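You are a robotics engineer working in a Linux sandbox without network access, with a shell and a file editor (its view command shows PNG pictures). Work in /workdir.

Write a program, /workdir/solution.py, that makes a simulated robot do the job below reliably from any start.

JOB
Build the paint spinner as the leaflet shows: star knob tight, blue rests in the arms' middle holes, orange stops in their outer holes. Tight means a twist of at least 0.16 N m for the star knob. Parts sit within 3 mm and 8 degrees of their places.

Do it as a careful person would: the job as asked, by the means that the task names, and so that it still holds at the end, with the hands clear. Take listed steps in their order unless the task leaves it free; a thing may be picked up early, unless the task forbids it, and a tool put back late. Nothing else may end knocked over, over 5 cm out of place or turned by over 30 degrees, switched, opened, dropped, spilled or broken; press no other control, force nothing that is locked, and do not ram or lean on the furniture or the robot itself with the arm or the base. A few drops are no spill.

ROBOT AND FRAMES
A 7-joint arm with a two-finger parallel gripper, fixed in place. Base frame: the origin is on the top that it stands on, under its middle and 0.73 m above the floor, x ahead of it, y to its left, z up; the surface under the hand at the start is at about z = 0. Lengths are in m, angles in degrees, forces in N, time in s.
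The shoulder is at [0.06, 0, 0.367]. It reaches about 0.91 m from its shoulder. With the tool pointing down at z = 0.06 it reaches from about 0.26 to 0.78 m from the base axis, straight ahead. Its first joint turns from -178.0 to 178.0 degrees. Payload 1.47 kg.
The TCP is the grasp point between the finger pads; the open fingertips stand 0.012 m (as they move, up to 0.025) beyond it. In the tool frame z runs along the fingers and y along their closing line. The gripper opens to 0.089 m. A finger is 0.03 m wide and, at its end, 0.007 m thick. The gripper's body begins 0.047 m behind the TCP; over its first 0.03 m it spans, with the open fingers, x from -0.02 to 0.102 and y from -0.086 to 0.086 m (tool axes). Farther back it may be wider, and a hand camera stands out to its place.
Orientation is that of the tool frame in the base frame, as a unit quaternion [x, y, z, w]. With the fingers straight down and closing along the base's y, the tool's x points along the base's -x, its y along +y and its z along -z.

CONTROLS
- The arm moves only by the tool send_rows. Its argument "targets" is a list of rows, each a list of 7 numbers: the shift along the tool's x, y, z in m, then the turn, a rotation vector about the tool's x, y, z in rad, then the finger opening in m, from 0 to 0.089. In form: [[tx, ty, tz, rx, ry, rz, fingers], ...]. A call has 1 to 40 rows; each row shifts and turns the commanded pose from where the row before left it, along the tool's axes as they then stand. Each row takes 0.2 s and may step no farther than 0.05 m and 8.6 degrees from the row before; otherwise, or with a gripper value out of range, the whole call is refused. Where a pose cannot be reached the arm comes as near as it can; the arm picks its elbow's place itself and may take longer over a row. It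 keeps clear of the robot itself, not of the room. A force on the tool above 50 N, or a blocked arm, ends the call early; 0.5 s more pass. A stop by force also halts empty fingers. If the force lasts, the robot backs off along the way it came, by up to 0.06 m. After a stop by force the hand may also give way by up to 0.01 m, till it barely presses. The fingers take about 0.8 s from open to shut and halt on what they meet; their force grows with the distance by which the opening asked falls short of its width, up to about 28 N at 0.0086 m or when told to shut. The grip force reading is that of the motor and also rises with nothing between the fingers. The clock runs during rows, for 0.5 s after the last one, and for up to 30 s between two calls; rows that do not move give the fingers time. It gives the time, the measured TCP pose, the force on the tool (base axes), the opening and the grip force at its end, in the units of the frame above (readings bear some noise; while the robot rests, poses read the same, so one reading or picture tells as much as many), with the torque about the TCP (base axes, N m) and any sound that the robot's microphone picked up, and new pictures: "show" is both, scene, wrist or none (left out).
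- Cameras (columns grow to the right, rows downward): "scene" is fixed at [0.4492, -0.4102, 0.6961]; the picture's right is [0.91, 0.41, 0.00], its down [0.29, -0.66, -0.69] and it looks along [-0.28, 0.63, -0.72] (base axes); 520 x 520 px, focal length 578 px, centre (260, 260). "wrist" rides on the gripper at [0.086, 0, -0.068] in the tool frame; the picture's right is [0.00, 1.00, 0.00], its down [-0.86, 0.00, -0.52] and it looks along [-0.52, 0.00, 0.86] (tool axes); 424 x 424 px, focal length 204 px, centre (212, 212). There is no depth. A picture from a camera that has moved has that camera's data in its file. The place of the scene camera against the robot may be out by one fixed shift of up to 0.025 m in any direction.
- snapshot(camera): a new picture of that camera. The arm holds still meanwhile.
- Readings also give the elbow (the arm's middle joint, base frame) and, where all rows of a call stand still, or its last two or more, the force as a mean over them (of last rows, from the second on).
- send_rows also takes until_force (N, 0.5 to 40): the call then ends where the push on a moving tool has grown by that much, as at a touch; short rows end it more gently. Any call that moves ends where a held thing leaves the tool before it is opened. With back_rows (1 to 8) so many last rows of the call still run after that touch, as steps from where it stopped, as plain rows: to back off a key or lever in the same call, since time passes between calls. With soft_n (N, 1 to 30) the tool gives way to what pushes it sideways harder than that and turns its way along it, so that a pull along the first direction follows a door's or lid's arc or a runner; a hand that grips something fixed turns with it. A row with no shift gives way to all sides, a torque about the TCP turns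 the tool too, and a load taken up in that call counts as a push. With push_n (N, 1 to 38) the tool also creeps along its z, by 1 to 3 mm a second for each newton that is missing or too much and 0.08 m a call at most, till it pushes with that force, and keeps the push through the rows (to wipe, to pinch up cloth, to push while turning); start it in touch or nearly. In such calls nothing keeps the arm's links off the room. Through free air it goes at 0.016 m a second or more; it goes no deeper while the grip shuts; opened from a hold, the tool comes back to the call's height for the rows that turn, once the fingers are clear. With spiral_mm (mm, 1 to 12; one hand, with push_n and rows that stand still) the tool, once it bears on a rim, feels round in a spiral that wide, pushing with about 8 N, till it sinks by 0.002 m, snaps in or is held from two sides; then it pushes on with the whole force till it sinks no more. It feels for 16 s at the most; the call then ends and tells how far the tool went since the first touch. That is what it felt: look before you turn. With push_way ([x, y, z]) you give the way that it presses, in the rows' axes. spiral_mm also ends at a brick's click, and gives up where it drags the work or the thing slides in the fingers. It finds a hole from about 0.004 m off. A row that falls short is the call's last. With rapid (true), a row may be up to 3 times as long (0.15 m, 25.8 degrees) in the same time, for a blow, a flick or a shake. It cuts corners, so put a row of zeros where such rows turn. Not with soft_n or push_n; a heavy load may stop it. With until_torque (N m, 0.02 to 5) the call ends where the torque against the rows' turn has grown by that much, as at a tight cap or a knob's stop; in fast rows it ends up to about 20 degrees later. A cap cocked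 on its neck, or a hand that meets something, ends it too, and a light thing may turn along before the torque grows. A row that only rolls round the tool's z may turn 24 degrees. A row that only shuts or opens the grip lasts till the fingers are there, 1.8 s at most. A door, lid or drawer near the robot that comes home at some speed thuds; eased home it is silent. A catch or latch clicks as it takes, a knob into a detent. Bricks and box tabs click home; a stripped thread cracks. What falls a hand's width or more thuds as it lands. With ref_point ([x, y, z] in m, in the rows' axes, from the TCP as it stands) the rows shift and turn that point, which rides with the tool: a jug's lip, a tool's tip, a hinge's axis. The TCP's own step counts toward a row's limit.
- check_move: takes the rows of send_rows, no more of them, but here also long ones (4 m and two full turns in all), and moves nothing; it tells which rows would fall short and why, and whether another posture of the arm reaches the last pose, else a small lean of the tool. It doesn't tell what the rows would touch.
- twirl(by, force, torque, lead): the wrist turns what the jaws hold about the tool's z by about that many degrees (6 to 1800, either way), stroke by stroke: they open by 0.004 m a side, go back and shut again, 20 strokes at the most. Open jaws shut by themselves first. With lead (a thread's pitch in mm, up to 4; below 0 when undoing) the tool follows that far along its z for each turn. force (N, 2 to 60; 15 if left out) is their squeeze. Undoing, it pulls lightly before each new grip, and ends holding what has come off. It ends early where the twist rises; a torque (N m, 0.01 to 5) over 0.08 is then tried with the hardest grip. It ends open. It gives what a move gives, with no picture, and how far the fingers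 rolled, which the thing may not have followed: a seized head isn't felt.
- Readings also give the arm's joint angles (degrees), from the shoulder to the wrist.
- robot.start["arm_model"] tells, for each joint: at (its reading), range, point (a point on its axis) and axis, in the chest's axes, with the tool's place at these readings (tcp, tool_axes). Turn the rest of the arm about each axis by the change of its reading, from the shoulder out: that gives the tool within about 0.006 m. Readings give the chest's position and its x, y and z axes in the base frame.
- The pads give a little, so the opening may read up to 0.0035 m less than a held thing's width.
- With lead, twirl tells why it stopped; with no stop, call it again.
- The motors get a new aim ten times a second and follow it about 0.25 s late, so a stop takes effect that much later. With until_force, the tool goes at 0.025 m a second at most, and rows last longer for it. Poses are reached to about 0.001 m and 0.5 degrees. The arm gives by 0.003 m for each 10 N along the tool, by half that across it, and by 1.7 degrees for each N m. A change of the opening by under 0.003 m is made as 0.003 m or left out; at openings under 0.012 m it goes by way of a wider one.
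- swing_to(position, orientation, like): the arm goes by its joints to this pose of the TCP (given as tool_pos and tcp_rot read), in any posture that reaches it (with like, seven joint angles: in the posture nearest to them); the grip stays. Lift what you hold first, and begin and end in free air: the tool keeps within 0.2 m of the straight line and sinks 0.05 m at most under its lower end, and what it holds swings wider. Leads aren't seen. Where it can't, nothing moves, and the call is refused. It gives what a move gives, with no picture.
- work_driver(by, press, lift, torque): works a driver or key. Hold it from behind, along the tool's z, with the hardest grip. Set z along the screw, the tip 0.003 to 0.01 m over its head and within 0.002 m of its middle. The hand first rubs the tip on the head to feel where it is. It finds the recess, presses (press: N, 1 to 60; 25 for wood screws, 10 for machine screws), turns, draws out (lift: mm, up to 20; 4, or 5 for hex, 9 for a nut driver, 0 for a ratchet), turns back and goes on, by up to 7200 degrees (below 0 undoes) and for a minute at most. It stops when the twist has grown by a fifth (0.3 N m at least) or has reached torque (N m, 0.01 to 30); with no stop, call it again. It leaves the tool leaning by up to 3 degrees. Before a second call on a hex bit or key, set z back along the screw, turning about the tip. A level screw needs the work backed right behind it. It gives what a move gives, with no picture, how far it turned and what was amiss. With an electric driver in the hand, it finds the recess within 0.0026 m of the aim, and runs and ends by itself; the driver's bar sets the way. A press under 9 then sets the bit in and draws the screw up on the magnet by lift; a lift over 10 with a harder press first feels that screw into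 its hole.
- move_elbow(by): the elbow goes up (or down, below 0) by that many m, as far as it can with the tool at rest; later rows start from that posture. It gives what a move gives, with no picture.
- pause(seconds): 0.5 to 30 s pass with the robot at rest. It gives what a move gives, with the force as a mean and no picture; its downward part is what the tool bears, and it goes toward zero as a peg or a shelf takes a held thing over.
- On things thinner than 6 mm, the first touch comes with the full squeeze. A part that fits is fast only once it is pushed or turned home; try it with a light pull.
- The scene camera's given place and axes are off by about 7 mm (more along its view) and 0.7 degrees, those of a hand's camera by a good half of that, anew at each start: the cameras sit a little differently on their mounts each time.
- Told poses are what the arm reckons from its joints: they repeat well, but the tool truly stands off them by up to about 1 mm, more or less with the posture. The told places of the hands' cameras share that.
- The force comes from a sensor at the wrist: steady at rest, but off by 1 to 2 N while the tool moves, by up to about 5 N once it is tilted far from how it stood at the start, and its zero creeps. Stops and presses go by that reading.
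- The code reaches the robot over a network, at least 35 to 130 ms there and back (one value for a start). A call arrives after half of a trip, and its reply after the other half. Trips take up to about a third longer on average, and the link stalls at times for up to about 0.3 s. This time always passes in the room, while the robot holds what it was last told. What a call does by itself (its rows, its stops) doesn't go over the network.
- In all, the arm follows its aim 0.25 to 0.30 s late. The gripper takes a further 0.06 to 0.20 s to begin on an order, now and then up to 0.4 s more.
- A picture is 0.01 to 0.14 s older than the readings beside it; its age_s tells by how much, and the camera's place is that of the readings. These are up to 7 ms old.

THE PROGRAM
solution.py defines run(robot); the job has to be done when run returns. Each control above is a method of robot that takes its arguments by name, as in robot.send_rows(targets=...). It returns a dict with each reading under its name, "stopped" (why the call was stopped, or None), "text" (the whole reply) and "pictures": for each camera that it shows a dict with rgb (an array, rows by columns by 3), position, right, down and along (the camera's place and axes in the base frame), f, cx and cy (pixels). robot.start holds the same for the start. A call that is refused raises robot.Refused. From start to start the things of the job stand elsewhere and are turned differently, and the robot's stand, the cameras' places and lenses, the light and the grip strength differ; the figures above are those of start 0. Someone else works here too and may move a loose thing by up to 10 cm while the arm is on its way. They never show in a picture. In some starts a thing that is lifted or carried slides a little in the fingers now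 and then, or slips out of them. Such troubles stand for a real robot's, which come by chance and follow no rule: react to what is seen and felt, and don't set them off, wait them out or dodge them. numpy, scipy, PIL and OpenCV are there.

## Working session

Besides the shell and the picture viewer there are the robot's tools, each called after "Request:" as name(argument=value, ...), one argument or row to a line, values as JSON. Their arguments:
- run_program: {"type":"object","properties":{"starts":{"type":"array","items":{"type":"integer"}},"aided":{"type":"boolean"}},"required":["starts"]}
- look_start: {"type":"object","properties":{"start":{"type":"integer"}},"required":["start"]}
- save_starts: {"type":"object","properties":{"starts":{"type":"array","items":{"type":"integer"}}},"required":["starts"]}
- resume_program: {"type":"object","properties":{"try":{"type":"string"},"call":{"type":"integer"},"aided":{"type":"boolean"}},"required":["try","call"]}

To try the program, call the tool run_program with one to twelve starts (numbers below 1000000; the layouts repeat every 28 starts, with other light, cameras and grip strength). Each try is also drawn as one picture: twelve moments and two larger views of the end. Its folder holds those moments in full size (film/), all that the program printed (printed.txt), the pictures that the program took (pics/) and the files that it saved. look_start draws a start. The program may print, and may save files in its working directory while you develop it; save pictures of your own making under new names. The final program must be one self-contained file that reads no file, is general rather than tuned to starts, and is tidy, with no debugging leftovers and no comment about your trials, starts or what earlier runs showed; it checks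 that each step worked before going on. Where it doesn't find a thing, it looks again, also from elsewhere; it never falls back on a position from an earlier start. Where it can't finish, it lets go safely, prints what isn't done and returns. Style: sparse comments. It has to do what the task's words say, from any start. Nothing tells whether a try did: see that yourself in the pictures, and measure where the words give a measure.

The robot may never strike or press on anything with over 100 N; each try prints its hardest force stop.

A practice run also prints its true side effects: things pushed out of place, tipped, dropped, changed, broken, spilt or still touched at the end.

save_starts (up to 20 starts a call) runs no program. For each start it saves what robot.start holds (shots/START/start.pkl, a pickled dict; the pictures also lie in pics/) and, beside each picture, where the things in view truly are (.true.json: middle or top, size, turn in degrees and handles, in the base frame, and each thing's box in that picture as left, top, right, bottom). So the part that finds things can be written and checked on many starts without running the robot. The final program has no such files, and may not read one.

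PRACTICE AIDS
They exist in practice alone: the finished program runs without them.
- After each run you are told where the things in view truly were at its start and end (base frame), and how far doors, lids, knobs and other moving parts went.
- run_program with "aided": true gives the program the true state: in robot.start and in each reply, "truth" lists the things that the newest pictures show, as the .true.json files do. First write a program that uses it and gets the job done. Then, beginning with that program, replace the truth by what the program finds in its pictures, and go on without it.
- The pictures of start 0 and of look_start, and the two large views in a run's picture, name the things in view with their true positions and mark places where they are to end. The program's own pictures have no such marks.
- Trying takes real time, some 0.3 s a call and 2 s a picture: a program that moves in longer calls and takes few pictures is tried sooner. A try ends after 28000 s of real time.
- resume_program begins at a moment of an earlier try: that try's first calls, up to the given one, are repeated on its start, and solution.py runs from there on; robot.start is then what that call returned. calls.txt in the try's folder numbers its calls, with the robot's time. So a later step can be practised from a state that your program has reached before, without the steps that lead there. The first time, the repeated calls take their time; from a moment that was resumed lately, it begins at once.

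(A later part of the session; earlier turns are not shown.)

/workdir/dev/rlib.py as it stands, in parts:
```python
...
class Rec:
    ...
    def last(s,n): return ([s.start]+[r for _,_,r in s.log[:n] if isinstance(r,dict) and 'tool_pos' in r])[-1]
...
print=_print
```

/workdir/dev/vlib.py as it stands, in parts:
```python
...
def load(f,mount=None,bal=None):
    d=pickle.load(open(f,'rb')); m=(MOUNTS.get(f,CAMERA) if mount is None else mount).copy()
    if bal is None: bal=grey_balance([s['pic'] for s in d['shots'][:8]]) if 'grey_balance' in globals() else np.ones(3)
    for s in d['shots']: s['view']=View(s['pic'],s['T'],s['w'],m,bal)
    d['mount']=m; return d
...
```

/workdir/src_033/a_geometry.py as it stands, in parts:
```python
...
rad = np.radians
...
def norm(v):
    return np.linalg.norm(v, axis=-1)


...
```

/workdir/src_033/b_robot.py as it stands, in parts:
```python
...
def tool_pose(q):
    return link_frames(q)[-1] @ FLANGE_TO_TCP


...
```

```bash
cd /workdir && cat src/g_holds.py && cat src/c_shapes.py
```

```text
# ---------------------------------------------------------------- choosing how to hold a thing

WIDTH = {BEARING: 0.034, HUB: 0.055, ARM: 0.028, KNOB: 0.035, REST: 0.022, STOP: 0.016}
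BANDS = {BEARING: (0, 0.01), HUB: (0, 0.022), KNOB: (0.013, 0.022), REST: (PIN, 0.0253), STOP: (PIN, 0.047)}
BITES = {BEARING: (0.005,), HUB: (0.011,), KNOB: (0.0175,), REST: (0.018, 0.022), STOP: (0.027, 0.038)}
ARM_REACH, END_GRIP, LOW_RISE = 0.125, 0.1, 0.006
SPINS = spin(Z, rad(np.arange(0, 360, 15)))


def grips_on(width, point, x, depth, azimuth, lean):
    """Poses in the tool frame that put a point of the thing between the pads, that deep behind their tips."""
    return pose(np.c_[x, 0 * x, fingertip(width) - depth]) @ inverse(pointing_down(point, azimuth, lean))


def round_holds(width, band, heights, azimuths=(0,)):
    """Grips, and their costs, on a round body that the pads can touch within a band along its axis."""
    height, x, depth, azimuth, lean = grid(heights, (0, -0.005, 0.005, -0.01, 0.01), (0.0005, 0.003, 0.007),
                                           azimuths, rad(np.arange(-180, 180, 15)))
    grips = grips_on(width, np.outer(height, Z), x, depth, azimuth, lean)
    axis = carry(grips, np.outer(np.linspace(*band, 40), Z))
    behind = fingertip(width) - axis[..., 2]
    inset = np.minimum(0.0155 - np.abs(axis[..., 0]), behind) * (behind < 0.022)
    length, inset = (inset > 0.0005).mean(1) * np.ptp(band), inset.max(1)
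    firm = (length > 0.004) & (inset > 0.0035)
    return grips[firm], 0.01 / length[firm] + 0.008 / inset[firm] + 40 * np.abs(x[firm])


def holds_on(shape):
    if shape is ARM:
        along, depth, azimuth, side, lean = grid((0.045, 0.06, 0.08, 0.105), (0.0045, 0.002, -0.0005), (0, np.pi), (0, np.pi),
                                                 rad([0, -8, 8, -16, 16]))
        grips = grips_on(WIDTH[ARM], np.outer(along, X) + shape.middle, 0 * along, depth, azimuth, side + lean)
        return grips, 60 * (along - 0.045) + 200 * (0.0045 - depth) + 3 * np.abs(lean) + 1.5 * (grips[:, 0, 3] < 0)
    return round_holds(WIDTH[shape], BANDS[shape], BITES[shape], rad(np.arange(0, 90, 15)) if shape is HUB else (0,))


def end_holds():
    """Grips on an arm's end with the fingers leaning toward its middle."""
    x, depth, azimuth, side, lean = grid((0, 0.005, 0.01), (0.003, 0.006), (0, np.pi), (0, np.pi), rad([0, 15, 30, 45, 60]))
    way = np.cos(azimuth) * np.cos(side)
    point = np.outer(np.cos(side), Z * 0.002) + X * END_GRIP + ARM.middle
    grips = grips_on(WIDTH[ARM], point, x * way, depth, azimuth, side - lean * way)
    return grips, 60 * x + 100 * (0.006 - depth) + 3 * np.cos(lean)


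def edge_holds():
    """Grips across the thickness of an arm that stands on its side."""
    along, depth, azimuth, side, lean = grid((0.035, 0.06, 0.09), [-0.003], (0, np.pi), (0, np.pi), rad([0, -12, 12]))
    grips = grips_on(ARM.height, np.outer(along, X), 0 * along, depth, azimuth, side + lean)
    return grips @ spin(X, np.pi / 2) @ pose(-ARM.middle), 60 * along + 3 * np.abs(lean)


def pinches(shape, T, azimuth):
    """Grips on a thing just as it lies, closing across the azimuth, with their costs and width."""
    points = carry(T, shape.points)
    across = points @ heading(azimuth + np.pi / 2)
    touches = np.array([points[np.abs(across - end) < 0.0005].mean(0) for end in (across.min(), across.max())])
    x, depth, turn, lean = grid((0, -0.005, 0.005, -0.01, 0.01), (0.002, 0.006, 0.012), (0, np.pi), rad(np.arange(-75, 76, 15)))
    width = np.ptp(across)
    grips = grips_on(width, touches.mean(0), x, depth, azimuth + turn, lean)
    on_pads = carry(grips, touches)
    firm = np.all((np.abs(on_pads[..., 0]) < 0.014) & (on_pads[..., 2] < fingertip(width) - 0.0015), 1)
    return grips[firm] @ T, (40 * np.abs(x) + 100 * (0.012 - depth))[firm], width


def spare_holds(shape, T):
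    """Sets of grips, with their costs and width, that serve to get a thing out of a corner."""
    if shape is ARM:
        return [(*holds_on(ARM), WIDTH[ARM]), (*end_holds(), WIDTH[ARM]), (*edge_holds(), ARM.height)]
    turns = rad([0, 90, 15, -15, 75, -75, 30, -30, 60, -60, 45, -45])
    return [(*holds_on(shape), WIDTH[shape])] + [pinches(shape, T, bearing_of(T[:3, 2]) + turn) for turn in turns]


def held_end(T):
    return carry(T, ARM.middle + [X * END_GRIP])[0]


def laying_down(tool, grip, spot):
    """Tool poses that swing a standing arm down about its lower end, along the spot's x."""
    pivot = held_end(tool @ grip)
    height = pivot[2] - spot[2, 3]
    radius = max(height, END_GRIP + ARM_REACH - 0.003)
    angles = np.linspace(np.arccos(height / radius), np.arccos(0.012 / radius), 15)
    arc = radius * (np.outer(np.sin(angles), spot[:3, 0]) + np.outer(np.cos(angles), Z))
    upright = unit(np.cross(tool[:3, 2], -Z)) * np.arccos(-tool[2, 2])
    return (pose(pivot + arc - arc[0], np.outer(np.linspace(0, 1, len(arc)), upright)) @ shifted(tool, -pivot))[1:]


def alike(shape, T):
    """The poses in which a thing looks the same to the fingers."""
    if shape in (ARM, HUB):
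        return T @ SPINS[::len(SPINS) // shape.turns]
    across = carry(inverse(T), np.array([Z, 0 * Z]))
    poses = T @ spin(Z, bearing_of(across[0] - across[1]) * (abs(T[2, 2]) < 0.99)) @ SPINS
    return np.r_[poses, poses @ pose(2 * shape.middle, X * np.pi)] if shape is BEARING else poses


def way_out(tools, rise):
    """The hand leaves a place straight up by the rise, and then up and back; from under things, only back."""
    lifted = shifted(tools, Z * rise)
    return lifted, shifted(lifted, 0.04 * unit(Z * (rise > LOW_RISE) - tools[..., :3, 2]))


class Access:
    """The cost of having the hand on a thing, for each of its places and each grip."""

    def __init__(self, width, places, grips, solids, rise, costs=0.0, least=0.0012, steep=0.2):
        self.width, self.places, self.rise, self.least = width, places, rise, least
        self.solids = STAND + [TABLE] + solids
        self.tools = places[:, None] @ inverse(grips)
        down, aslant = -self.tools[..., 2, 2], np.abs(self.tools[..., 2, 1])
        self.cost = np.where((down > steep) & (aslant < 0.6), np.reshape(costs, (-1, 1)) + 3 * (1 - down) + 2 * aslant, np.inf)
        self.checked = np.zeros(len(grips), bool)
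        self.opening, self.q = np.full(self.cost.shape, width + 0.007), np.zeros(self.cost.shape + (7,))

    def gaps(self, tools, spheres):
        return clearance(carry_balls(tools, spheres), self.solids, 0.02)

    def check(self, batch):
        """Adds, for some of the grips, what the room and the arm's reach make them cost."""
        self.checked[batch] = True
        narrow, wide = self.width + 0.007, self.width + 0.014
        whole_hand = np.r_[finger_balls(wide), hand_balls(wide)]

        def live():
            place, grip = np.nonzero(np.isfinite(self.cost[:, batch]))
            return place, batch[grip]

        for spheres, share, least, ample in ((np.r_[finger_balls(self.width), finger_balls(narrow)], 0, self.least, 0.003),
                                             (hand_balls(wide), 0, 0.005, 0.02),
                                             (np.r_[finger_balls(narrow), hand_balls(wide)], 0.4, self.least, 0.004),
                                             (whole_hand, 1, self.least, 0.005)):
            i = live()
            gap = self.gaps(shifted(self.tools[i], share * self.rise * Z), spheres)
            self.cost[i] += np.where(gap < least, np.inf, 2 * ramp(gap, ample, least) ** 2)
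        i = live()
        if not len(i[0]):
            return
        tools = self.tools[i]
        roomy = np.minimum(self.gaps(tools, finger_balls(wide)), self.gaps(shifted(tools, 0.4 * self.rise * Z), finger_balls(wide))) \
            > np.minimum(0.002, self.gaps(tools, finger_balls(narrow)) - 0.0003)
        self.opening[i] = np.where(roomy, wide, narrow)
        lifted, away = way_out(tools, self.rise)
        q, fine = postures(tools)
        cost = strain(q) + 1.5 * ~roomy
        fine &= clearance(link_balls(q)[:, 3:], self.solids) > 0.008
        for T in (lifted, away):
            q, reached = postures(T, q)
            fine &= reached
        fine &= (self.gaps(away, whole_hand) > 0.006) & (clearance(link_balls(q)[:, 3:], self.solids) > 0.008)
        self.cost[i] += np.where(fine, cost + strain(q), np.inf)
        self.q[i] = q

    def best(self, grip):
        return self.cost[:, grip].argmin(), grip


def cheapest(costs, *ends):
    """The grip that costs least over all ends of a carry, or None if none serves them all."""
    def totals():
        return costs + sum(end.cost.min(0) + ~end.checked for end in ends)

    while np.isfinite(totals().min()):
        unchecked = ~np.all([end.checked for end in ends], 0)
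        order = np.argsort(totals())
        if not unchecked[order[0]]:
            return order[0]
        batch = order[unchecked[order]][:16]
        for end in ends:
            end.check(batch[np.isfinite(totals()[batch]) & ~end.checked[batch]])
    return None

# ---------------------------------------------------------------- the things' shapes

def circle(sides):
    return heading(np.arange(sides) * 2 * np.pi / sides)[:, :2] / np.cos(np.pi / sides) ** 0.7


def rectangle(a, b):
    return np.array([(a, b), (-a, b), (-a, -b), (a, -b)])


def loft(outline, profile, T=np.eye(4), spacing=0.003):
    """Edge samples of an outline that is scaled and raised by each (scale, z) of the profile.

    A sample holds its point, the stretch of edge it stands for, and the normals of the two faces there.
    """
    rings = np.array([np.c_[outline * scale, np.full(len(outline), z)] for scale, z in profile])
    beside = np.roll(rings, -1, 1)
    faces = unit(np.cross(beside[1:] - rings[:-1], rings[1:] - beside[:-1]))
    widening, rise = np.diff(profile, axis=0).T
    faces[rise == 0] = -np.sign(widening[rise == 0, None, None]) * Z
    edges = np.concatenate([np.stack([rings[1:-1], beside[1:-1], faces[:-1], faces[1:]], 2),
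                            np.stack([rings[:-1], rings[1:], np.roll(faces, 1, 1), faces], 2)])
    samples = []
    for start, end, one, other in edges.reshape(-1, 4, 3):
        count = max(1, round(norm(end - start) / spacing))
        if one @ other < 0.9999:
            samples += [(start + (end - start) * (i + 0.5) / count, (end - start) / count, one, other)
                        for i in range(count)]
    samples = np.array(samples) @ T[:3, :3].T
    samples[:, 0] += T[:3, 3]
    return samples


def prism(outline, z0, z1, **options):
    return loft(outline, [(0, z0), (1, z0), (1, z1), (0, z1)], **options)


def mouth(radius, z, way, x=0.0):
    """The rim of a hole that opens upward (way 1) or downward (way -1)."""
    rim = loft(circle(16), [(radius * 1.1, z), (radius, z), (radius, z - way * 1e-5)][::way], pose((x, 0, 0)))
    return rim[norm(rim[:, 1]) > 1e-4]


class Shape:
    """A kind of thing: its colour, its edges for the pictures, and its solids for hiding and collisions."""

    def __init__(self, name, colour, solids, *edges, turns=0):
        self.name, self.colour, self.solids, self.turns = name, colour, solids, turns
        self.points, self.stretch, self.one, self.other = np.concatenate(edges).transpose(1, 0, 2)
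        self.sharp = (self.one * self.other).sum(1) < np.cos(rad(28))
        self.height = self.points[:, 2].max()
        self.radius = norm(self.points[:, :2]).max()
        self.middle = Z * self.height / 2
        self.balls = np.array([[*solid.T[:3, 3], np.hypot(solid.half[0], solid.half[2])] for solid in solids[:2]])


def make_hub():
    post = np.r_[[(0.0143, 0.0143)], 0.0275 * heading(rad(np.linspace(31.3, 58.7, 4)))[:, :2]]
    quarters = [spin(Z, k * np.pi / 2) for k in range(4)]
    body = prism(circle(48) * 0.0275, 0, 0.022)
    body = body[(body[:, 0, 2] < 0.0219) | (np.abs(body[:, 0, :2]).min(1) < 0.0143)]
    posts = np.concatenate([prism(post, 0.022, 0.031, T=T) for T in quarters])
    posts = posts[(posts[:, 0, 2] > 0.0221) | (norm(posts[:, 0, :2]) < 0.027)]
    solids = [cylinder(0.0275, 0, 0.022)] + [box((0.0143, 0.0143, 0.021), (0.0205, 0.0205, 0.031)).moved(T) for T in quarters]
    return Shape("hub", "metal", solids, body, posts, mouth(0.0063, 0.022, 1), mouth(0.0063, 0, -1), turns=4)


def make_arm():
    """With its notch up."""
    side = np.array([(0.125, 0), (0.125, 0.014), (0.0145, 0.014), (0.0145, 0.007)])
    side = np.r_[side, side[::-1] * (-1, 1)]
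    body = prism(side, -0.014, 0.014, T=spin(X, np.pi / 2), spacing=0.005)
    holes = [mouth(0.0041, z, way, sign * x) for x in HOLES for sign in (1, -1) for z, way in ((0.014, 1), (0, -1))]
    solids = [box((-0.125, -0.014, 0), (0.125, 0.014, 0.007)), box((0.0145, -0.014, 0), (0.125, 0.014, 0.014)),
              box((-0.125, -0.014, 0), (-0.0145, 0.014, 0.014))]
    return Shape("arm", "wood", solids, body, mouth(0.0063, 0.007, 1), mouth(0.0063, 0, -1), *holes, turns=2)


def make_knob():
    angle = np.arange(48) * np.pi / 24
    star = heading(angle)[:, :2] * (0.0155 + 0.0034 * ((1 + np.cos(6 * angle)) / 2) ** 1.3)[:, None]
    return Shape("star knob", "dark", [cylinder(0.0105, 0, 0.012), cylinder(0.0163, 0.0125, 0.0243)],
                 loft(circle(24), [(0, 0), (0.0105, 0), (0.0105, 0.0115), (0.012, 0.0115)]), mouth(0.004, 0, -1),
                 loft(star, [(0.8, 0.0115), (1, 0.0133), (1, 0.0217), (0.85, 0.0243), (0, 0.0243)]), turns=6)


def make_peg(name, colour, solids, top):
    profile = [(0, 0), (0.003, 0), (0.004, 0.001), (0.004, PIN), (top[0][0], PIN), *top, (0, top[-1][1])]
    return Shape(name, colour, [cylinder(0.004, 0, PIN + 0.001), *solids], loft(circle(24), profile))


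HOLES, PIN = (0.05, 0.08, 0.11), 0.012
FOOT = Shape("foot", "dark", [cylinder(0.08, 0, 0.01), cylinder(0.0195, 0, 0.026), cylinder(0.006, 0, 0.073),
                              cylinder(0.004, 0, 0.086)],
             loft(circle(64), [(0, 0), (0.08, 0), (0.08, 0.01), (0, 0.01)]),
             loft(circle(24), [(0.03, 0.01), (0.0215, 0.01), (0.019, 0.026), (0.006, 0.026), (0.006, 0.072),
                               (0.004, 0.074), (0.004, 0.085), (0.003, 0.086), (0, 0.086)]))
BEARING = Shape("bearing", "metal", [cylinder(0.017, 0, 0.01)],
                prism(circle(36) * 0.017, 0, 0.01), mouth(0.0062, 0.01, 1), mouth(0.0062, 0, -1))
HUB, ARM, KNOB = make_hub(), make_arm(), make_knob()
ARM.balls = balls((-0.112, 0, 0.007), (0.112, 0, 0.007), 0.016, 13)
REST = make_peg("blue rest", "blue", [cylinder(0.011, PIN, 0.0253), cylinder(0.007, PIN, 0.029), cylinder(0.003, PIN, 0.034)],
                [(0.011, 0.0253), (0.003, 0.034)])
STOP = make_peg("orange stop", "orange", [cylinder(0.008, PIN, 0.048)], [(0.0079, 0.047), (0.0068, 0.048)])
PARTS_BOARD = Shape("parts board", "green", [box((-0.14, -0.095, 0), (0.14, 0.095, 0.008))],
                    prism(rectangle(0.14, 0.095), 0, 0.008, spacing=0.008), turns=2)
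PEG_BOARD = Shape("peg board", "board", [box((-0.103, -0.055, 0), (0.103, 0.055, 0.008)),
                                         box((-0.088, -0.04, 0), (0.088, 0.04, 0.022))],
                  prism(rectangle(0.103, 0.055), 0, 0.008, spacing=0.008),
                  prism(rectangle(0.088, 0.04), 0.008, 0.022, spacing=0.008), turns=2)
LEAFLET_WIDTH, LEAFLET_TOP, LEAFLET_SLOPE = 0.42, 0.268, rad(60)
LEANING = spin(Y, -LEAFLET_SLOPE)
LEAFLET = Shape("leaflet", "metal", [], prism(rectangle(0.149, LEAFLET_WIDTH / 2), -0.002, 0, T=LEANING @ pose(X * 0.154), spacing=0.008))
GROUNDED = (FOOT, PARTS_BOARD, PEG_BOARD)
STUD_TOP = 0.086
SEAT = {BEARING: 0.026, HUB: 0.036, ARM: 0.058, KNOB: 0.073, REST: 0.06, STOP: 0.06}  # the underside's height, mounted
```

```bash
cd /workdir && cat dev/hook.py dev/rlib.py dev/mk.sh dev/t45.py dev/t46.py dev/t53.py; ls; ls tries | tail -20
```

```text
# ================================================================ development only
import pickle, time, copy, os
np.set_printoptions(precision=1, suppress=True, linewidth=200)
KIND={'spinner foot':FOOT,'thrust bearing':BEARING,'spinner hub':HUB,'spinner arm':ARM,'star knob':KNOB,'blue canvas rest':REST,'orange canvas stop':STOP,'spinner parts board':PARTS_BOARD,'peg board':PEG_BOARD}
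SHAPES={s.name:s for s in KIND.values()}
Shape.__reduce__=lambda s:(SHAPES.get,(s.name,))
_print=print; LOG=None
def note(*a): QUIET or _print(*a,file=LOG,flush=True)
QUIET=False
def print(*a,**k):
    _print(*a,flush=True)
    if LOG: note('>>>',*a)
class Proxy:
    def __init__(s,robot):
        s.r=robot; s.start=robot.start; s.Refused=robot.Refused; s.n=0; s.log=[]; s.truth=robot.start.get('truth') or []; s.t=0
    def __getattr__(s,name):
        f=getattr(s.r,name)
        def call(**k):
            s.n+=1
            try: r=f(**k)
            except s.Refused as e:
                note('   REFUSED',s.n,name,str(e)[:150]); s.log.append((name,k,str(e))); raise
            if name=='snapshot': s.truth=r.get('truth') or []
            s.t=r.get('time_s',s.t)
            keep=dict(r)
            if r.get('pictures'): keep['pictures']={c:{**p,'rgb':cv2.imencode('.png',p['rgb'])[1]} for c,p in r['pictures'].items()}
            s.log.append((name,k,keep))
            if r.get('stopped') and (VERBOSE or 'changed by as much' not in r['stopped']): note('   stop',s.n,name,r['stopped'][:50],r.get('contact_force'),r.get('tool_pos'))
            if name=='twirl': note('   twirl',r['tool_pos'],r['width'],r['text'].split('chest axes')[1].split('\n',1)[-1].replace('\n','; ')[:200])
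            return r
        return call
VERBOSE=False
def err(b,th,T=None):
    T=th.T if T is None else T
    m=carry(T,th.shape.middle[None])[0]
    c=[t for t in b.robot.truth if KIND.get(t['name']) is th.shape]
    if not c: return f'at {m*1000} tilt {np.degrees(tilt_of(T)):.0f}'
    t=min(c,key=lambda t:norm(np.array(t['centre'])-m))
    out=f"err {(m-t['centre'])*1000} tilt {np.degrees(tilt_of(T)):.0f}/{t['tilt']}"
    if th.shape in (ARM,HUB): out+=f" yaw {wrap(np.degrees(bearing_of(T[:3,0]))-t['yaw'],360/th.shape.turns):.1f}"
    return out+f" true {np.array(t['centre'])*1000}"
def say(b,*a): note(f'[{b.robot.n} {b.robot.t:.0f}s]',*a)
def after(cls,name,tell):
    f=getattr(cls,name)
    def g(self,*a,**k):
        r=f(self,*a,**k); tell(self,r,*a,**k); return r
    setattr(cls,name,g)
def hold_text(b):
    T=b.arm.T; g=b.grip
    return f"tool az {np.degrees(bearing_of(T[:3,0])):.0f} lean {np.degrees(np.arcsin(T[2,0])):.0f} side {np.degrees(np.arcsin(T[2,1])):.0f} grip {g[:3,3]*1000} pitch {np.degrees(np.arctan2(g[0,2],-g[2,2])):.1f} w {b.arm.opening}"
after(Builder,'take_stock',lambda b,r:say(b,'stock',{s.name[:6]:len(b.all(s)) for s in STOCK if len(b.all(s))!=STOCK[s]},'leaflet',len(b.leaflet),'cloths',len(b.cloths)))
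after(Bench,'learn_camera',lambda b,r,*a:say(b,'camera',(inverse(CAMERA)@b.mount)[:3,3]*1000,np.degrees(turn_of(inverse(CAMERA)@b.mount))))
after(Bench,'identify',lambda b,r,th,v:say(b,' identify',th.shape.name,len(v),f'{r[1]:.2f}',err(b,th,r[0])))
after(Bench,'confirm',lambda b,r,th:say(b,' confirm',err(b,th)))
after(Bench,'follow_spinner',lambda b,r,v,s:say(b,' spinner',len(v),r,'|'.join(err(b,t).split(' true')[0] for t in [b.foot]+(b.mounted(ARM) or b.mounted(HUB)))))
after(Builder,'grasp',lambda b,r,th,*a:say(b,' grasp',th.shape.name,hold_text(b)))
after(Builder,'measure_grip',lambda b,r,v:say(b,' in hand',f'{agreement(b.held.shape,b.held.T,[v],b.blockers(b.held)):.2f}',err(b,b.held).split(' true')[0],hold_text(b)))
after(Builder,'lower',lambda b,r,seat,off:say(b,' lower',r,f'{b.height_over(seat)*1000:.1f}',b.arm.reply['contact_force'],off*1000))
after(Builder,'find_on_seat',lambda b,r,th,seat,v,*a:(r is not None or th in b.things) and say(b,' seat',th.shape.name,None if r is None else round(r*1000,1),f'{agreement(th.shape,th.T,v,b.blockers(th)):.2f}',err(b,th)))
after(Builder,'slide_foot',lambda b,r,s:r and say(b,' slid',s*1000,round(np.degrees(b.cross)),err(b,b.foot)))
after(Builder,'turn_rotor',lambda b,r,a:r and say(b,' turned rotor',round(np.degrees(a)),b.arm.reply['contact_force'],err(b,b.mounted(HUB)[0])))
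after(Builder,'bring_out',lambda b,r,th,g:say(b,' brought out',th.shape.name))
after(Builder,'inspect',lambda b,r:say(b,'inspected',len(b.mounted(REST)),len(b.mounted(STOP))))
after(Builder,'put_down',lambda b,r,*a:say(b,' put down',hold_text(b)))
after(Builder,'turn_over',lambda b,r,th:say(b,' turned over',b.arm.reply['contact_force'],hold_text(b)))
after(Builder,'mount_part',lambda b,r,th:say(b,'MOUNTED',th.shape.name))
STATE=('mount','balance','things','leaflet','cloths','held','grip','surveys','cross','calibrated','stocked','tight')
STATES={}
_step=Builder.step
def step(b):
    STATES[b.robot.n]=pickle.dumps({k:(None if getattr(b,k) is UNSEEN else [(t.shape.name,t.T,b.things.index(t.base) if t.base else None,t.home,t.tries,t.sure) for t in b.things] if k=='things' else [(s.T,s.half,s.round) for s in getattr(b,k)] if k in('leaflet','cloths') else getattr(b,k)) for k in STATE if k!='held'})
    if b.robot.n>STOP_AT: raise KeyboardInterrupt
    return _step(b)
Builder.step=step
def restore(b,blob):
    d=pickle.loads(blob); b.calibrated=d.get('surveyed',False)
    for k,v in d.items():
        if k=='things':
            b.things=[Thing(SHAPES[n],T) for n,T,*_ in v]
            for t,(n,T,base,home,tries,*sure) in zip(b.things,v): t.base,t.home,t.tries,t.sure=None if base is None else b.things[base],home,tries,(sure or [True])[0]
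        elif k in('leaflet','cloths'): setattr(b,k,UNSEEN if v is None else [Solid(*s) for s in v])
        else: setattr(b,k,v)
DROPS={}; RNG=np.random.default_rng(1)
_hover=Builder.hover
def drop(b):
    name=b.held.shape.name
    access=b.seat_access(b.held,b.grip[None],-0.0005)
    if cheapest(0,access) is not None:
        access.cost+=RNG.uniform(0,30,access.cost.shape)*(name in SCATTER)
        route=b.arm.route(access.q[access.best(0)],0.025) or b.arm.route(access.q[access.best(0)],0.012)
        if route:
            path=np.concatenate([np.linspace(p,q,int(5+100*norm(tool_pose(p[None])[0,:3,3]-tool_pose(q[None])[0,:3,3]))) for p,q in zip([b.arm.q]+route,route)]); k=int(RNG.uniform(DROP_FROM,1)*(len(path)-1))
            b.arm.travel(path[k]); rest=tool_pose(path[-1:])[0][:3,3]-b.arm.T[:3,3]
            goal=shifted(b.arm.T,unit(rest)*min(norm(rest),0.06))@pose(turn=RNG.normal(size=3)*(0.1,0.05,0.1))
            b.arm.order=min(OPEN,b.arm.opening+0.012); b.arm.line(goal,0.02); say(b,'DROPPED',name,b.arm.T[:3,3]*1000)
            b.arm.line(shifted(b.arm.T,Z*0.03)); b.arm.fingers(0)
            raise Trouble('test drop')
SCATTER=(); DROP_FROM=0.1
def hover(b):
    name=b.held.shape.name
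    if DROPS.get(name,0)>0 and RNG.random()<0.7+0.3*(STOCK[b.held.shape]==1):
        DROPS[name]-=1; drop(b)
    return _hover(b)
Builder.hover=hover
RESUME=TWEAK=None; STOP_AT=1000; SEED=0
def run(robot):
    global LOG; LOG=open('log.txt','w')
    p=Proxy(robot); global RNG; RNG=np.random.default_rng(int(robot.start['pictures']['wrist']['rgb'].sum()) if robot.start.get('pictures') else SEED)
    if RESUME:
        old=pickle.load(open(f'/workdir/runs/{RESUME[0]}/rec.pkl','rb'))
        last=[r for n,k,r in old['log'][:RESUME[1]] if isinstance(r,dict) and 'tool_pos' in r][-1]
        p.start={**last,'pictures':old['start']['pictures']}; p.n=RESUME[1]; p.log=old['log'][:p.n]
    b=Builder(p)
    if RESUME: restore(b,old['states'][RESUME[1]]); b.arm.order=b.arm.opening
    if TWEAK: TWEAK(b)
    try: b.build()
    except KeyboardInterrupt: pass
    finally:
        pickle.dump(dict(start=dict(p.start),log=p.log,states=STATES),open('rec.pkl','wb'))
        print('END calls',p.n,'pictures',sum(n=='snapshot' for n,_,_ in p.log))
_seen=set(); _say=print
def print(*a,**k):
    if a and a[0] in _seen: return note('>>>',*a)
    _seen.add(a[0] if a else 0); _say(*a)
exec(open('dev/vlib.py').read())
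_tp=true_pose
exec(compile(open('dev/hook.py').read(),'dev/hook.py','exec'))
class Rec:
    def __init__(s,name):
        d=pickle.load(open(f'runs/{name}/rec.pkl','rb')); s.log,s.states,s.start=d['log'],d['states'],d['start']
    def reply(s,n):
        r=s.log[n-1][2]
        if isinstance(r,dict) and r.get('pictures'): r={**r,'pictures':{c:{**p,'rgb':cv2.imdecode(p['rgb'],1)} for c,p in r['pictures'].items()}}
        return r
    def last(s,n): return ([s.start]+[r for _,_,r in s.log[:n] if isinstance(r,dict) and 'tool_pos' in r])[-1]
    def snaps(s,a=0,b=None): return [i+1 for i,(n,_,_) in enumerate(s.log) if n=='snapshot' and a<=i+1<=(b or 1e9)]
    def bench(s,n):
        """builder in the state of the last step at or before call n, with a robot that replays from there"""
        k=max(k for k in s.states if k<=n); rec=s
        class Robot:
            class Refused(Exception): pass
            start={**s.last(k),'pictures':s.start['pictures']}; n=k
            def __getattr__(r,name):
                def call(**kw):
                    r.n+=1
                    if r.n>len(rec.log) or rec.log[r.n-1][0]!=name: print('diverged',r.n,name); raise KeyboardInterrupt
                    if isinstance(rec.log[r.n-1][2],str): raise r.Refused(rec.log[r.n-1][2])
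                    return rec.reply(r.n)
                return call
        p=Proxy(Robot()); p.n=k; b=Builder(p); restore(b,s.states[k]); return b
    def view(s,n,b):
        l=s.last(n); return View(s.reply(n)['pictures']['wrist'],pose(l['tool_pos'],Rotation.from_quat(l['tcp_rot']).as_rotvec()),l['width'],b.mount,b.balance)
    def truth(s,n,shape,near):
        return _tp(min((t for t in s.log[n-1][2]['truth'] if KIND.get(t['name']) is shape),key=lambda t:norm(np.array(t['centre'])-near)))
print=_print
#!/bin/bash
# dev build: mk.sh [extra python line]
cd /workdir; cat src/*.py dev/hook.py > solution.py; echo "$1" >> solution.py; python3 -c "import ast;ast.parse(open('solution.py').read())"
exec(open('dev/rlib.py').read())
np.set_printoptions(precision=0)
for nm in sorted(os.path.basename(os.path.dirname(f)) for f in glob.glob('runs/0[23]*/rec.pkl')):
    if int(nm[:3])<23: continue
    r=Rec(nm); last=None
    for n,(name,k,rep) in enumerate(r.log,1):
        if isinstance(rep,str) and name=='swing_to':
            l=r.last(n); T=pose(k['position'],Rotation.from_quat(k['orientation']).as_rotvec())
            if last!=n-1: print(nm,n,'from',np.array(l['tool_pos'])*1000,np.array(l['joint angles']),rep[:60])
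            print('     to',T[:3,3]*1000,np.array(k['like']),'down',round(-T[2,2],2)); last=n
exec(open('dev/rlib.py').read())
np.set_printoptions(precision=0)
Q=[];B=[];S=[]
for nm in sorted(os.path.basename(os.path.dirname(f)) for f in glob.glob('runs/0[123]*/rec.pkl')):
    try: r=Rec(nm)
    except Exception: continue
    for n,(name,k,rep) in enumerate(r.log,1):
        if name=='swing_to':
            a=r.last(n-1)['joint angles']
            if isinstance(rep,str): B.append((a,k['like']))
            else: S.append((a,k['like'],rep['joint angles']))
        if isinstance(rep,dict) and 'joint angles' in rep: Q.append(rep['joint angles'])
pickle.dump((np.array(Q),np.array(B),np.array(S)),open('dev/swings.pkl','wb'))
Q,B,S=map(np.array,(Q,B,S)); print(len(Q),len(B),len(S))
for j in range(-180,180,20):
    m=(Q[:,6]>=j)&(Q[:,6]<j+20)
    if m.any(): print(j,m.sum(),Q[m,5].min(),Q[m,5].max())
d=np.abs(S[:,1]-S[:,2]).max(1); print('far from like',(d>15).sum()); 
for s in S[d>40][:12]: print(s[1],s[2])
def shape(a,b):
    q=np.linspace(rad(a),rad(b),40); P=tool_pose(q)[:,:3,3]; L=np.linspace(P[0],P[-1],200)
    return norm(P[:,None]-L).min(1).max(), min(P[0,2],P[-1,2])-P[:,2].min(), np.abs(np.array(b)-a).max()
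sb=np.array([shape(*x) for x in B]); ss=np.array([shape(x[0],x[2]) for x in S[::3]])
np.set_printoptions(precision=3)
print('ok',np.percentile(ss,[50,90,99,100],axis=0))
u=np.unique(np.round(np.c_[sb[:,:2]*1000,sb[:,2],B[:,1,3:]]/3)*3,axis=0); np.set_printoptions(precision=0); print(u)
exec(open('dev/rlib.py').read())
np.set_printoptions(precision=0)
names=sorted(os.path.basename(os.path.dirname(f)) for f in glob.glob('runs/0[23]*/rec.pkl'))
seen={}
for nm in names:
    if int(nm[:3])>=22: seen.setdefault(int(nm.split('start')[1])%28,nm)
tiles=[];feet={}
for s,nm in sorted(seen.items()):
    r=Rec(nm); ks=[k for k in sorted(r.states) if k>0]
    if not ks or 0 not in r.states: continue
    b=r.bench(ks[0]); key=tuple(np.round(b.foot.home[:2,3]*20).astype(int)); feet.setdefault(key,[]).append(s)
    if len(feet[key])>2: continue
    views=[r.view(n,b) for n in r.snaps(0,19)[:8]]; b.leaflet=find_leaflet(views,STAND)
    plan=Plan(views,STAND,(-0.6,-1.1),(1.2,1.1))
    im=np.ascontiguousarray(np.clip(np.dstack([plan.mean([plan.spread(v,v.fine[...,ch].copy(),0) for v in views],0)[0] for ch in range(3)]),0,255).astype('u1'))
    P=[carry(t.home,t.shape.points) for t in b.things]+[SHOULDER+0.3*SPINS[:,:3,0],carry(b.leaflet[0].T,np.array([[-0.16,y,0.025] for y in(-0.21,0.21)]))]
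    P=np.concatenate(P)[:,:2]; H=P[ConvexHull(P).vertices]
    for m in (0,0.18):
        Q=(H[:,None]+m*SPINS[:,:2,0]).reshape(-1,2); cv2.polylines(im,[cv2.convexHull(np.int32((Q-plan.low)/CELL))],True,(255,0,255),2)
    tiles.append(cv2.resize(im,None,fx=0.5,fy=0.5,interpolation=cv2.INTER_AREA))
print(feet); sheet(tiles,4)
for nm,a,c in (('033_start29',500,560),('033_start37',505,540),('033_start41',548,600)):
    r=Rec(nm); done=set()
    for n in range(a,c):
        name,k,rep=r.log[n-1]
        if isinstance(rep,str) and name=='swing_to' and tuple(np.round(k['like'],-1)) not in done:
            done.add(tuple(np.round(k['like'],-1))); l=r.last(n); print(nm,n,np.array(l['tool_pos'])*1000,np.array(l['joint angles']),'to',np.array(k['position'])*1000,np.array(k['like']))
dev
pics
runs
shots
solution.py
src
src_023
src_027
src_033
start0ls: cannot access 'tries': No such file or directory
```

```bash
cd /workdir && export OMP_NUM_THREADS=1 OPENBLAS_NUM_THREADS=1 && cat > dev/t54.py <<'E'
exec(open('dev/rlib.py').read())
np.set_printoptions(precision=0)
Q=[];B=[];S=[];texts={}
for nm in sorted(os.path.basename(os.path.dirname(f)) for f in glob.glob('runs/0[123]*/rec.pkl')):
    try: r=Rec(nm)
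    except Exception: continue
    for n,(name,k,rep) in enumerate(r.log,1):
        if name=='swing_to':
            a=r.last(n-1)['joint angles']
            if isinstance(rep,str): B.append((a,k['like'])); texts[rep[:300]]=texts.get(rep[:300],0)+1
            else: S.append((a,k['like'],rep['joint angles']))
        if isinstance(rep,dict) and 'joint angles' in rep: Q.append(rep['joint angles'])
pickle.dump((np.array(Q),np.array(B),np.array(S)),open('dev/swings.pkl','wb'))
for t,c in sorted(texts.items(),key=lambda e:-e[1])[:8]: print(c,t)
Q,B,S=map(np.array,(Q,B,S)); print(len(Q),len(B),len(S))
# map j6/j7 of reached postures and refused goals
for j6 in range(120,-81,-10):
    row=''
    for j7 in range(-180,180,10):
        m=((Q[:,6]>=j7)&(Q[:,6]<j7+10)&(Q[:,5]>=j6)&(Q[:,5]<j6+10)).sum()
        s=((S[:,2,6]>=j7)&(S[:,2,6]<j7+10)&(S[:,2,5]>=j6)&(S[:,2,5]<j6+10)).sum()
        b=((B[:,1,6]>=j7)&(B[:,1,6]<j7+10)&(B[:,1,5]>=j6)&(B[:,1,5]<j6+10)).sum()
        row+=' '+('X' if b and not s else 'x' if b else 's' if s else '.' if m else ' ')
    print(f'{j6:4d}',row)
print('    ',''.join(f'{j:<6d}' for j in range(-180,180,30)))
E
python3 dev/t54.py
```

```text
683 it found no way there; nothing moved
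22472 683 8110
 120                                  s       s s                     X      
 110    X x s                         s s s . s   s     s             s      
 100    x s . x s                     s .   x x s       s         .   s s    
  90    s x s s         X   s       s   .   . s X                 s X s x x  
  80    x s x s       .                 x x . .           s       . x . x .  
  70    s s s s s . s s s     s s s s s s s x s x s X X s s s .   X     x x  
  60    s x . . s s s s s s   . s s s s s x s x s s s s s s   s s s   x s .  
  50    .   s s s s s . s s s x x s s x x x x x s X x s s s s s s .   x s .  
  40    . s s s s s s s s s s s s s s s s x s s s s s s s s s . s s s s s s .
  30    s   s s s s s s s s x s s x s s s s s s s s s s s s s s s s   s . s  
  20    . s s s s s s s s s s s x s s s s s s s s x s s s s s s s s s s s . .
  10    s s s s x s   s x s s s s s x s s x s s x s s s s x s s s s s s      
   0      . s s s s s s s s . s s s . s s s s s s x s s s s s s s s s s s    
 -10      s s   s     .     . . . . . s s . . s . . . . X .     . . s   . s  
 -20      . .                     . X s s s s . X . X     X       .     . .  
 -30                              . .   . x s s       s                      
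 -40                                  x x X . . .             .   s          
 -50                    X       x   s s s   s                     .          
 -60                      X s     s s   . X                         s        
 -70                            s   .   s   x                       .        
 -80                                    s                                    
     -180  -150  -120  -90   -60   -30   0     30    60    90    120   150   
```

```bash
cd /workdir && export OMP_NUM_THREADS=1 OPENBLAS_NUM_THREADS=1 && cat > dev/t55.py <<'E'
exec(open('dev/rlib.py').read())
np.set_printoptions(precision=0)
Q,B,S=pickle.load(open('dev/swings.pkl','rb'))
def shape(a,b):
    q=np.linspace(rad(a),rad(b),40); P=tool_pose(q)[:,:3,3]; L=np.linspace(P[0],P[-1],200)
    return 1000*norm(P[:,None]-L).min(1).max(), 1000*(min(P[0,2],P[-1,2])-P[:,2].min())
groups={}
for a,b in B: groups.setdefault(tuple(np.round(a/8).astype(int)),{}).setdefault(tuple(np.round(b/12).astype(int)),(a,b))
for k,g in groups.items():
    a=list(g.values())[0][0]; print('from',a,tool_pose(rad(a)[None])[0,:3,3]*1000,len(g))
    for a,b in list(g.values())[:3]: print('      to',b,tool_pose(rad(b)[None])[0,:3,3]*1000,np.array(shape(a,b)))
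E
python3 dev/t55.py | head -150
```

```text
from [-88. -33.  -2. 144.  -1.  64.   1.] [  60. -330.  350.] 1
      to [ 92.   4.  -0. 163.   0.  13.   0.] [ 52. 299.  92.] [351.   0.]
from [ 70.  -4.  10. 142.  24.  49.  62.] [ 78. 381. 216.] 2
      to [   3.   44.    5.  103.   29.  102. -161.] [358. 171. 163.] [46.  0.]
      to [ -11.   32.    6.  127.   45.   87. -162.] [344. 154. 163.] [37.  2.]
from [-104.   33.  116.  166.  -30.   28.  130.] [321. 155. 175.] 1
      to [ -53.   47.    7.   99.   39.   98. -154.] [ 438. -152.  163.] [21. 13.]
from [ 68.  20.   9. 135.  24.  31.  56.] [126. 419.  99.] 1
      to [  -8.   16.    3.  123.   27.  112. -162.] [297.  95. 293.] [65.  0.]
from [112.  24.  -3. 125. -38.  98. 160.] [123. 293. 223.] 1
      to [114.  32.  -5. 124. -37.  93. 163.] [123. 293. 173.] [1. 0.]
from [ 73. -31.   2. 148.   1.  43.  -1.] [160. 377. 350.] 6
      to [-160.    7.    0.  163.   -0.   11.   83.] [-223. -100.   83.] [533.   0.]
      to [-162.    0.    0.  159.   38.   29.   46.] [-214. -120.  115.] [511.   0.]
      to [-164.   -1.    0.  160.  -38.   28.  -46.] [-229.  -51.  115.] [543.   0.]
from [ 95. -29.   5. 154. -42.  44. -91.] [ 85. 375. 317.] 2
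      to [ 96.  18.  -3. 169.  14. -38.   6.] [ 95. 361. 106.] [90.  0.]
      to [ 55.  19.   9. 166. -33. -33. -10.] [105. 361. 106.] [23.  0.]
from [-35. -18.  -0. 173.  48.  31.  56.] [ 285. -103.  139.] 3
      to [  -2.   45.    5.  101.   28.  104. -161.] [379. 138. 167.] [44.  0.]
      to [ -17.   32.    6.  125.   43.   89. -162.] [363. 120. 167.] [26.  0.]
      to [  12.   42.    7.  107.   43.   94. -155.] [337. 285. 167.] [76.  0.]
from [-22.   1.   8. 169. -58. -39.  -9.] [424.  97. 212.] 2
      to [ 11.   8.   2. 134.  22.  62.  28.] [377. 143. 177.] [123.  36.]
      to [ 35.  -6.   5. 159. -43.  13. -25.] [340. 247. 170.] [24.  1.]
from [ 85.  27.   1. 120.  -2.  47.  -4.] [ 98. 442.  98.] 1
      to [ 82.  45.  -6. 102. -35. 100. 157.] [293. 298. 162.] [34.  8.]
from [   6.   43.    8.  114.   43.   88. -160.] [326. 248. 130.] 1
      to [ 85.  22.  -7. 100. -41. 120. 142.] [293. 299. 382.] [74.  0.]
from [  9.  -4.  -3. 169.  68.  16.  55.] [324.  22. 104.] 1
      to [  6.  -7.  -1. 178.  89.  15.  32.] [248.   5.  83.] [1. 0.]
from [ 66.   3.   9. 133.  19.  50.  61.] [123. 414. 219.] 1
      to [   2.   43.    5.  104.   30.  102. -161.] [358. 167. 167.] [40.  2.]
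from [ 72.  21.   5. 120.   9.  52.  28.] [136. 442. 147.] 1
      to [106.  35.  -5. 121. -36.  92. 163.] [160. 290. 163.] [57. 32.]
from [ 69.  24. -26. 165.  44. -25.  25.] [390.  91.  91.] 2
      to [ 99. -21. -37. 169. 115. -48. -41.] [293.  64. 211.] [70.  0.]
      to [ 94. -18. -46. 139. 127. -54. -79.] [390.  91. 311.] [80.  0.]
from [ 62.  24. -19. 164.  42. -29.  20.] [397. 106.  91.] 1
      to [ 85. -14. -38. 138. 130. -49. -86.] [397. 106. 311.] [75.  0.]
from [ 83. -17. -20. 168. 116. -41. -47.] [301.  77. 211.] 1
      to [ 31. -18. -12. 147.  58.  16.   1.] [509. 164. 344.] [49.  0.]
from [ 81. -26. -20. 162. 126. -50. -64.] [301.  77. 261.] 1
      to [  31.  -14.   -4.  147. -108.   60.  -45.] [544.  55. 388.] [256.   0.]
from [118.  13. -90. 161.  21.   8.  23.] [404. 105. 141.] 2
      to [ 153.   41. -136.  150.   27.   51.   12.] [405. 104. 311.] [30.  0.]
      to [ 155.   43. -141.  144.   23.   59.   13.] [404. 105. 361.] [34.  0.]
from [ 14.  26.  -1. 124.   0.  30.  67.] [537. 108. 102.] 1
      to [ -1.   2.   2. 146. -91. -16. -23.] [476. 151. 223.] [75.  0.]
from [  66.   75.   10.   48.   16.  112. -154.] [121. 482.  90.] 4
      to [ 78.  26.   1.  94.  15. 108.  17.] [ 66. 388. 293.] [24.  0.]
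      to [ 77.  22.   2. 101.  24. 102.  28.] [ 34. 397. 293.] [28.  0.]
      to [ 76.  22.   2. 100.  24. 102.  28.] [ 37. 401. 294.] [26.  0.]
from [  64.   62.   13.   54.   17.  119. -149.] [122. 482. 210.] 1
      to [ 73.  19.   2. 105.  32.  95.  36.] [ 36. 418. 293.] [17.  0.]
from [120.   7. -40. 166.   4.   2.  30.] [140. 299.  91.] 1
      to [131. -18.   0. 125.   0.  74.  40.] [-191.  287.  388.] [88.  0.]
from [ 65.  26.   1. 125.   2.  59.   3.] [198. 322.  91.] 3
      to [  54.   35.    9.  118.   43.   62. -151.] [118. 425.  98.] [15.  5.]
      to [121.  33.  -9. 122. -48.  59. 149.] [ 46. 425.  98.] [9. 7.]
      to [  60.   20.    4.  131.   47.   65. -152.] [ 88. 379. 150.] [16.  0.]
from [ 96.  18.   0. 144. -99.  30. -32.] [ 65. 415.  95.] 1
      to [ 80.   6.   3. 165. -11. -23.   2.] [ 83. 406. 157.] [74. 12.]
from [ 95.   7.   1. 147. -88.  29. -46.] [ 66. 415. 145.] 1
      to [ 72.  20.   9. 166. -32. -34. -10.] [  2. 362. 107.] [37. 22.]
from [ 68.  20.  10. 136.  23.  30.  56.] [119. 412.  97.] 1
      to [  -7.   17.    3.  122.   26.  112. -162.] [297.  98. 293.] [64.  0.]
from [ 69.  12.   0. 130.  -0.  37.  81.] [223. 430. 170.] 1
      to [147.  42. -50. 153.  40. -20.  35.] [211. 417. 136.] [85. 75.]
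from [ 97.  39. -10. 112. -40.  59. 146.] [210. 439.  86.] 2
      to [ 63.  31.   5. 118.  25.  62.   0.] [129. 397. 103.] [46. 15.]
      to [103.   2.  -3. 152. -69.  39. -68.] [ 81. 369. 153.] [19.  0.]
from [ 66.  19. -27. 159.  34. -13.  14.] [403. 149.  92.] 1
      to [ 154.   48. -128.  152.   38.   47.    4.] [403. 149. 312.] [76.  9.]
from [  67.   52.   10.   94.   20.   91. -159.] [ 49. 394.  93.] 1
      to [ 21. -12.  -1. 159.  23.  59.  26.] [243. 136. 173.] [68.  0.]
from [  -7.   51.    8.   96.   33.   83. -153.] [470. 145.  86.] 1
      to [ 21. -12.  -1. 159.  23.  58.  26.] [244. 135. 172.] [31.  0.]
from [ 74.  14.  11. 146.  31.  26.  56.] [ 58. 375.  97.] 1
      to [  -0.   34.    5.   97.   30.  118. -153.] [389. 157. 293.] [74.  0.]
from [ 96.  17.  -4. 142. -44.  44. 151.] [133. 341.  97.] 1
      to [ 52.  26.   6. 128.  37.  62.  25.] [143. 356. 110.] [48. 13.]
from [ 72. -14.   9. 148.   3.  46. -83.] [116. 352. 236.] 1
      to [123.  33.  -8. 130. -51.  67. 144.] [ 82. 356.  98.] [29.  0.]
from [ 106.   21.  -36.  150.   -4.    4. -120.] [239. 365.  89.] 1
      to [128.  40. -10. 118. -54.  71. 156.] [ 49. 418. 102.] [48. 33.]
from [ 93.  11.   4. 150.  -2.  20. -39.] [ 16. 366. 102.] 2
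      to [140.  49.  -6.  98. -35.  91. 156.] [-105.  377.  118.] [40. 27.]
      to [137.  47.  -8. 109. -38.  81. 158.] [-37. 374.  88.] [45. 28.]
from [ 91.  10.   6. 150.  -3.  20. -39.] [ 15. 367. 103.] 2
      to [137.  47.  -8. 109. -39.  81. 158.] [-37. 374.  88.] [45. 28.]
      to [140.  48.  -6.  98. -35.  90. 156.] [-105.  377.  118.] [39. 27.]
from [ 92.  11.   4. 150.  -2.  20. -38.] [ 15. 367. 102.] 1
      to [137.  47.  -8. 109. -39.  80. 158.] [-35. 374.  87.] [45. 27.]
from [ 99.  10.  -2. 150.   1.  20. -41.] [ 15. 367. 103.] 1
      to [137.  47.  -8. 109. -39.  81. 158.] [-35. 374.  87.] [44. 25.]
from [ 92.  11.   4. 150.  -3.  20. -38.] [ 15. 367. 102.] 1
      to [137.  47.  -8. 109. -39.  80. 158.] [-35. 374.  87.] [45. 28.]
from [ 90.  10.   6. 150.  -3.  20. -38.] [ 15. 366. 103.] 1
      to [140.  48.  -6.  98. -35.  90. 156.] [-105.  377.  118.] [39. 27.]
from [ 78.   0.   3. 131.  21.  55.  64.] [ 72. 423. 249.] 1
      to [127.  45. -11. 114. -52.  72. 157.] [ 58. 426.  87.] [46.  0.]
from [ 75.  -4.   1. 122.  18.  68.  65.] [ 96. 425. 326.] 1
      to [131.  15. -13. 119. -53.  90. 139.] [ 58. 426. 307.] [67. 39.]
from [ 72.  -3.   3.  85.  17. 103.  74.] [ 97. 425. 546.] 1
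      to [127.  45. -11. 114. -52.  72. 157.] [ 58. 426.  87.] [33.  0.]
from [ 71.   2.   3.  70.  18. 113.  77.] [ 97. 425. 596.] 1
      to [131.  15. -13. 119. -53.  90. 139.] [ 58. 426. 307.] [22.  0.]
from [ 74.  -8.   8. 127.   1.  60. -83.] [119. 424. 317.] 1
      to [131.  44.  -7. 108. -46.  81. 154.] [-12. 425. 118.] [14.  0.]
from [ 76. -18.   6. 155.   3.  43. -85.] [105. 325. 217.] 1
      to [127.  45. -11. 114. -51.  72. 156.] [ 56. 427.  89.] [27.  0.]
from [ 80.  19.   2. 138.  -2.  24. -81.] [118. 424.  99.] 1
      to [128.  37. -11. 117. -52.  75. 153.] [ 55. 426. 138.] [62. 24.]
from [ 76.  11.   6. 138.  -2.  31. -81.] [118. 423. 147.] 1
      to [126.  45. -11. 114. -52.  71. 156.] [ 62. 426.  86.] [42. 13.]
from [ 77.  19.   4. 138.  -4.  24. -79.] [118. 424.  97.] 1
      to [127.  37. -11. 117. -51.  75. 153.] [ 56. 427. 138.] [61. 23.]
from [-51.  18.  67. 165. -18.   5. 122.] [325. 171.  96.] 1
      to [-59.  29.  36. 109.  35.  91. -82.] [477. -18. 279.] [58.  1.]
from [-64.   1.  -4. 160. -37. -45.  13.] [ 353. -376.  304.] 2
      to [-4. 36. -1. 92. -4. 82. -7.] [532. -51. 172.] [133.  14.]
      to [-64. -18.   0. 125.   0.  74.  13.] [ 224. -344.  388.] [107.   8.]
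from [-50. -18. -24. 144. -86. -24.  63.] [ 353. -376.  424.] 3
      to [-4. 36. -1. 92. -4. 82. -7.] [532. -51. 172.] [155.   0.]
      to [-50. -18.   0. 125.   0.  74.  63.] [ 308. -290.  388.] [112.   0.]
      to [ 23.  27.  -6. 110. -33.  55. -55.] [575.  63. 172.] [148.   0.]
from [ -70.  -16.   -1.  113. -132.  -37.  121.] [ 354. -376.  543.] 3
      to [ 23.  27.  -6. 110. -33.  55. -55.] [575.  63. 172.] [231.   0.]
      to [-70. -18.   0. 125.   0.  74. 121.] [ 190. -358.  388.] [209.   0.]
      to [-16.  27.   6. 110.  32.  56.  54.] [579.   3. 172.] [212.   0.]
from [ -79.  -25.    2.   97. -142.  -59.  139.] [ 293. -297.  663.] 1
      to [-16. -18.   0. 125.   0.  74.  54.] [ 427. -104.  388.] [206.   0.]
from [ -84.   -2.   14.   44. -154.  -81.  160.] [ 293. -297.  783.] 13
      to [-16.  27.   6. 110.  32.  56.  54.] [579.   3. 172.] [361.   0.]
      to [-17.   4.   2. 143.  37.  51.  42.] [419.  -9. 172.] [325.   0.]
      to [-84. -18.   0. 125.   0.  74. 160.] [  99. -379.  388.] [284.   0.]
from [ 97.  18.  -2. 118. -20.  87. 159.] [118. 334. 216.] 1
      to [ 53.  16.  -7. 142. -48.  39. -37.] [371. 207. 104.] [42.  0.]
from [ 78. -26.   1. 135.  18.  65. 105.] [ 74. 378. 383.] 1
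      to [141.  13.  -9. 116. -40.  97. 134.] [-48. 367. 311.] [42. 11.]
from [ -40.   -2.    1.  164. -105.   13.  -45.] [ 296. -173.  110.] 1
      to [-61.  22.  -3. 166.  26. -52.   7.] [ 134. -394.  149.] [87. 10.]
from [-36. -20.  -2. 173. -66.  16. -83.] [ 296. -172.  161.] 1
      to [-63.  37.  -3. 162.  22. -61.  12.] [ 134. -394.   99.] [87.  0.]
from [-49.  28.   4. 122.  11.  30.  83.] [ 424. -341.   95.] 1
      to [-113.   34.   11.   86.   38.  101. -134.] [ 112. -492.  308.] [46.  0.]
from [-47. -18.  -2. 125.  -0.  74.  84.] [ 310. -288.  388.] 1
      to [-110.   57.    9.   85.   36.   84. -147.] [ 112. -492.   88.] [45.  0.]
```

```bash
cd /workdir && export OMP_NUM_THREADS=1 OPENBLAS_NUM_THREADS=1 && sed -i '/^for nm,a,c in/,$d' dev/t53.py && python3 dev/t53.py
```

```text
{(np.int64(5), np.int64(4)): [0, 1, 4, 5, 6, 8, 10, 11, 12, 14, 17, 18, 19, 24, 25, 26, 27], (np.int64(4), np.int64(4)): [2, 9, 15, 21, 22], (np.int64(6), np.int64(-9)): [3, 20], (np.int64(6), np.int64(0)): [7], (np.int64(9), np.int64(-1)): [13], (np.int64(7), np.int64(6)): [16]}
```

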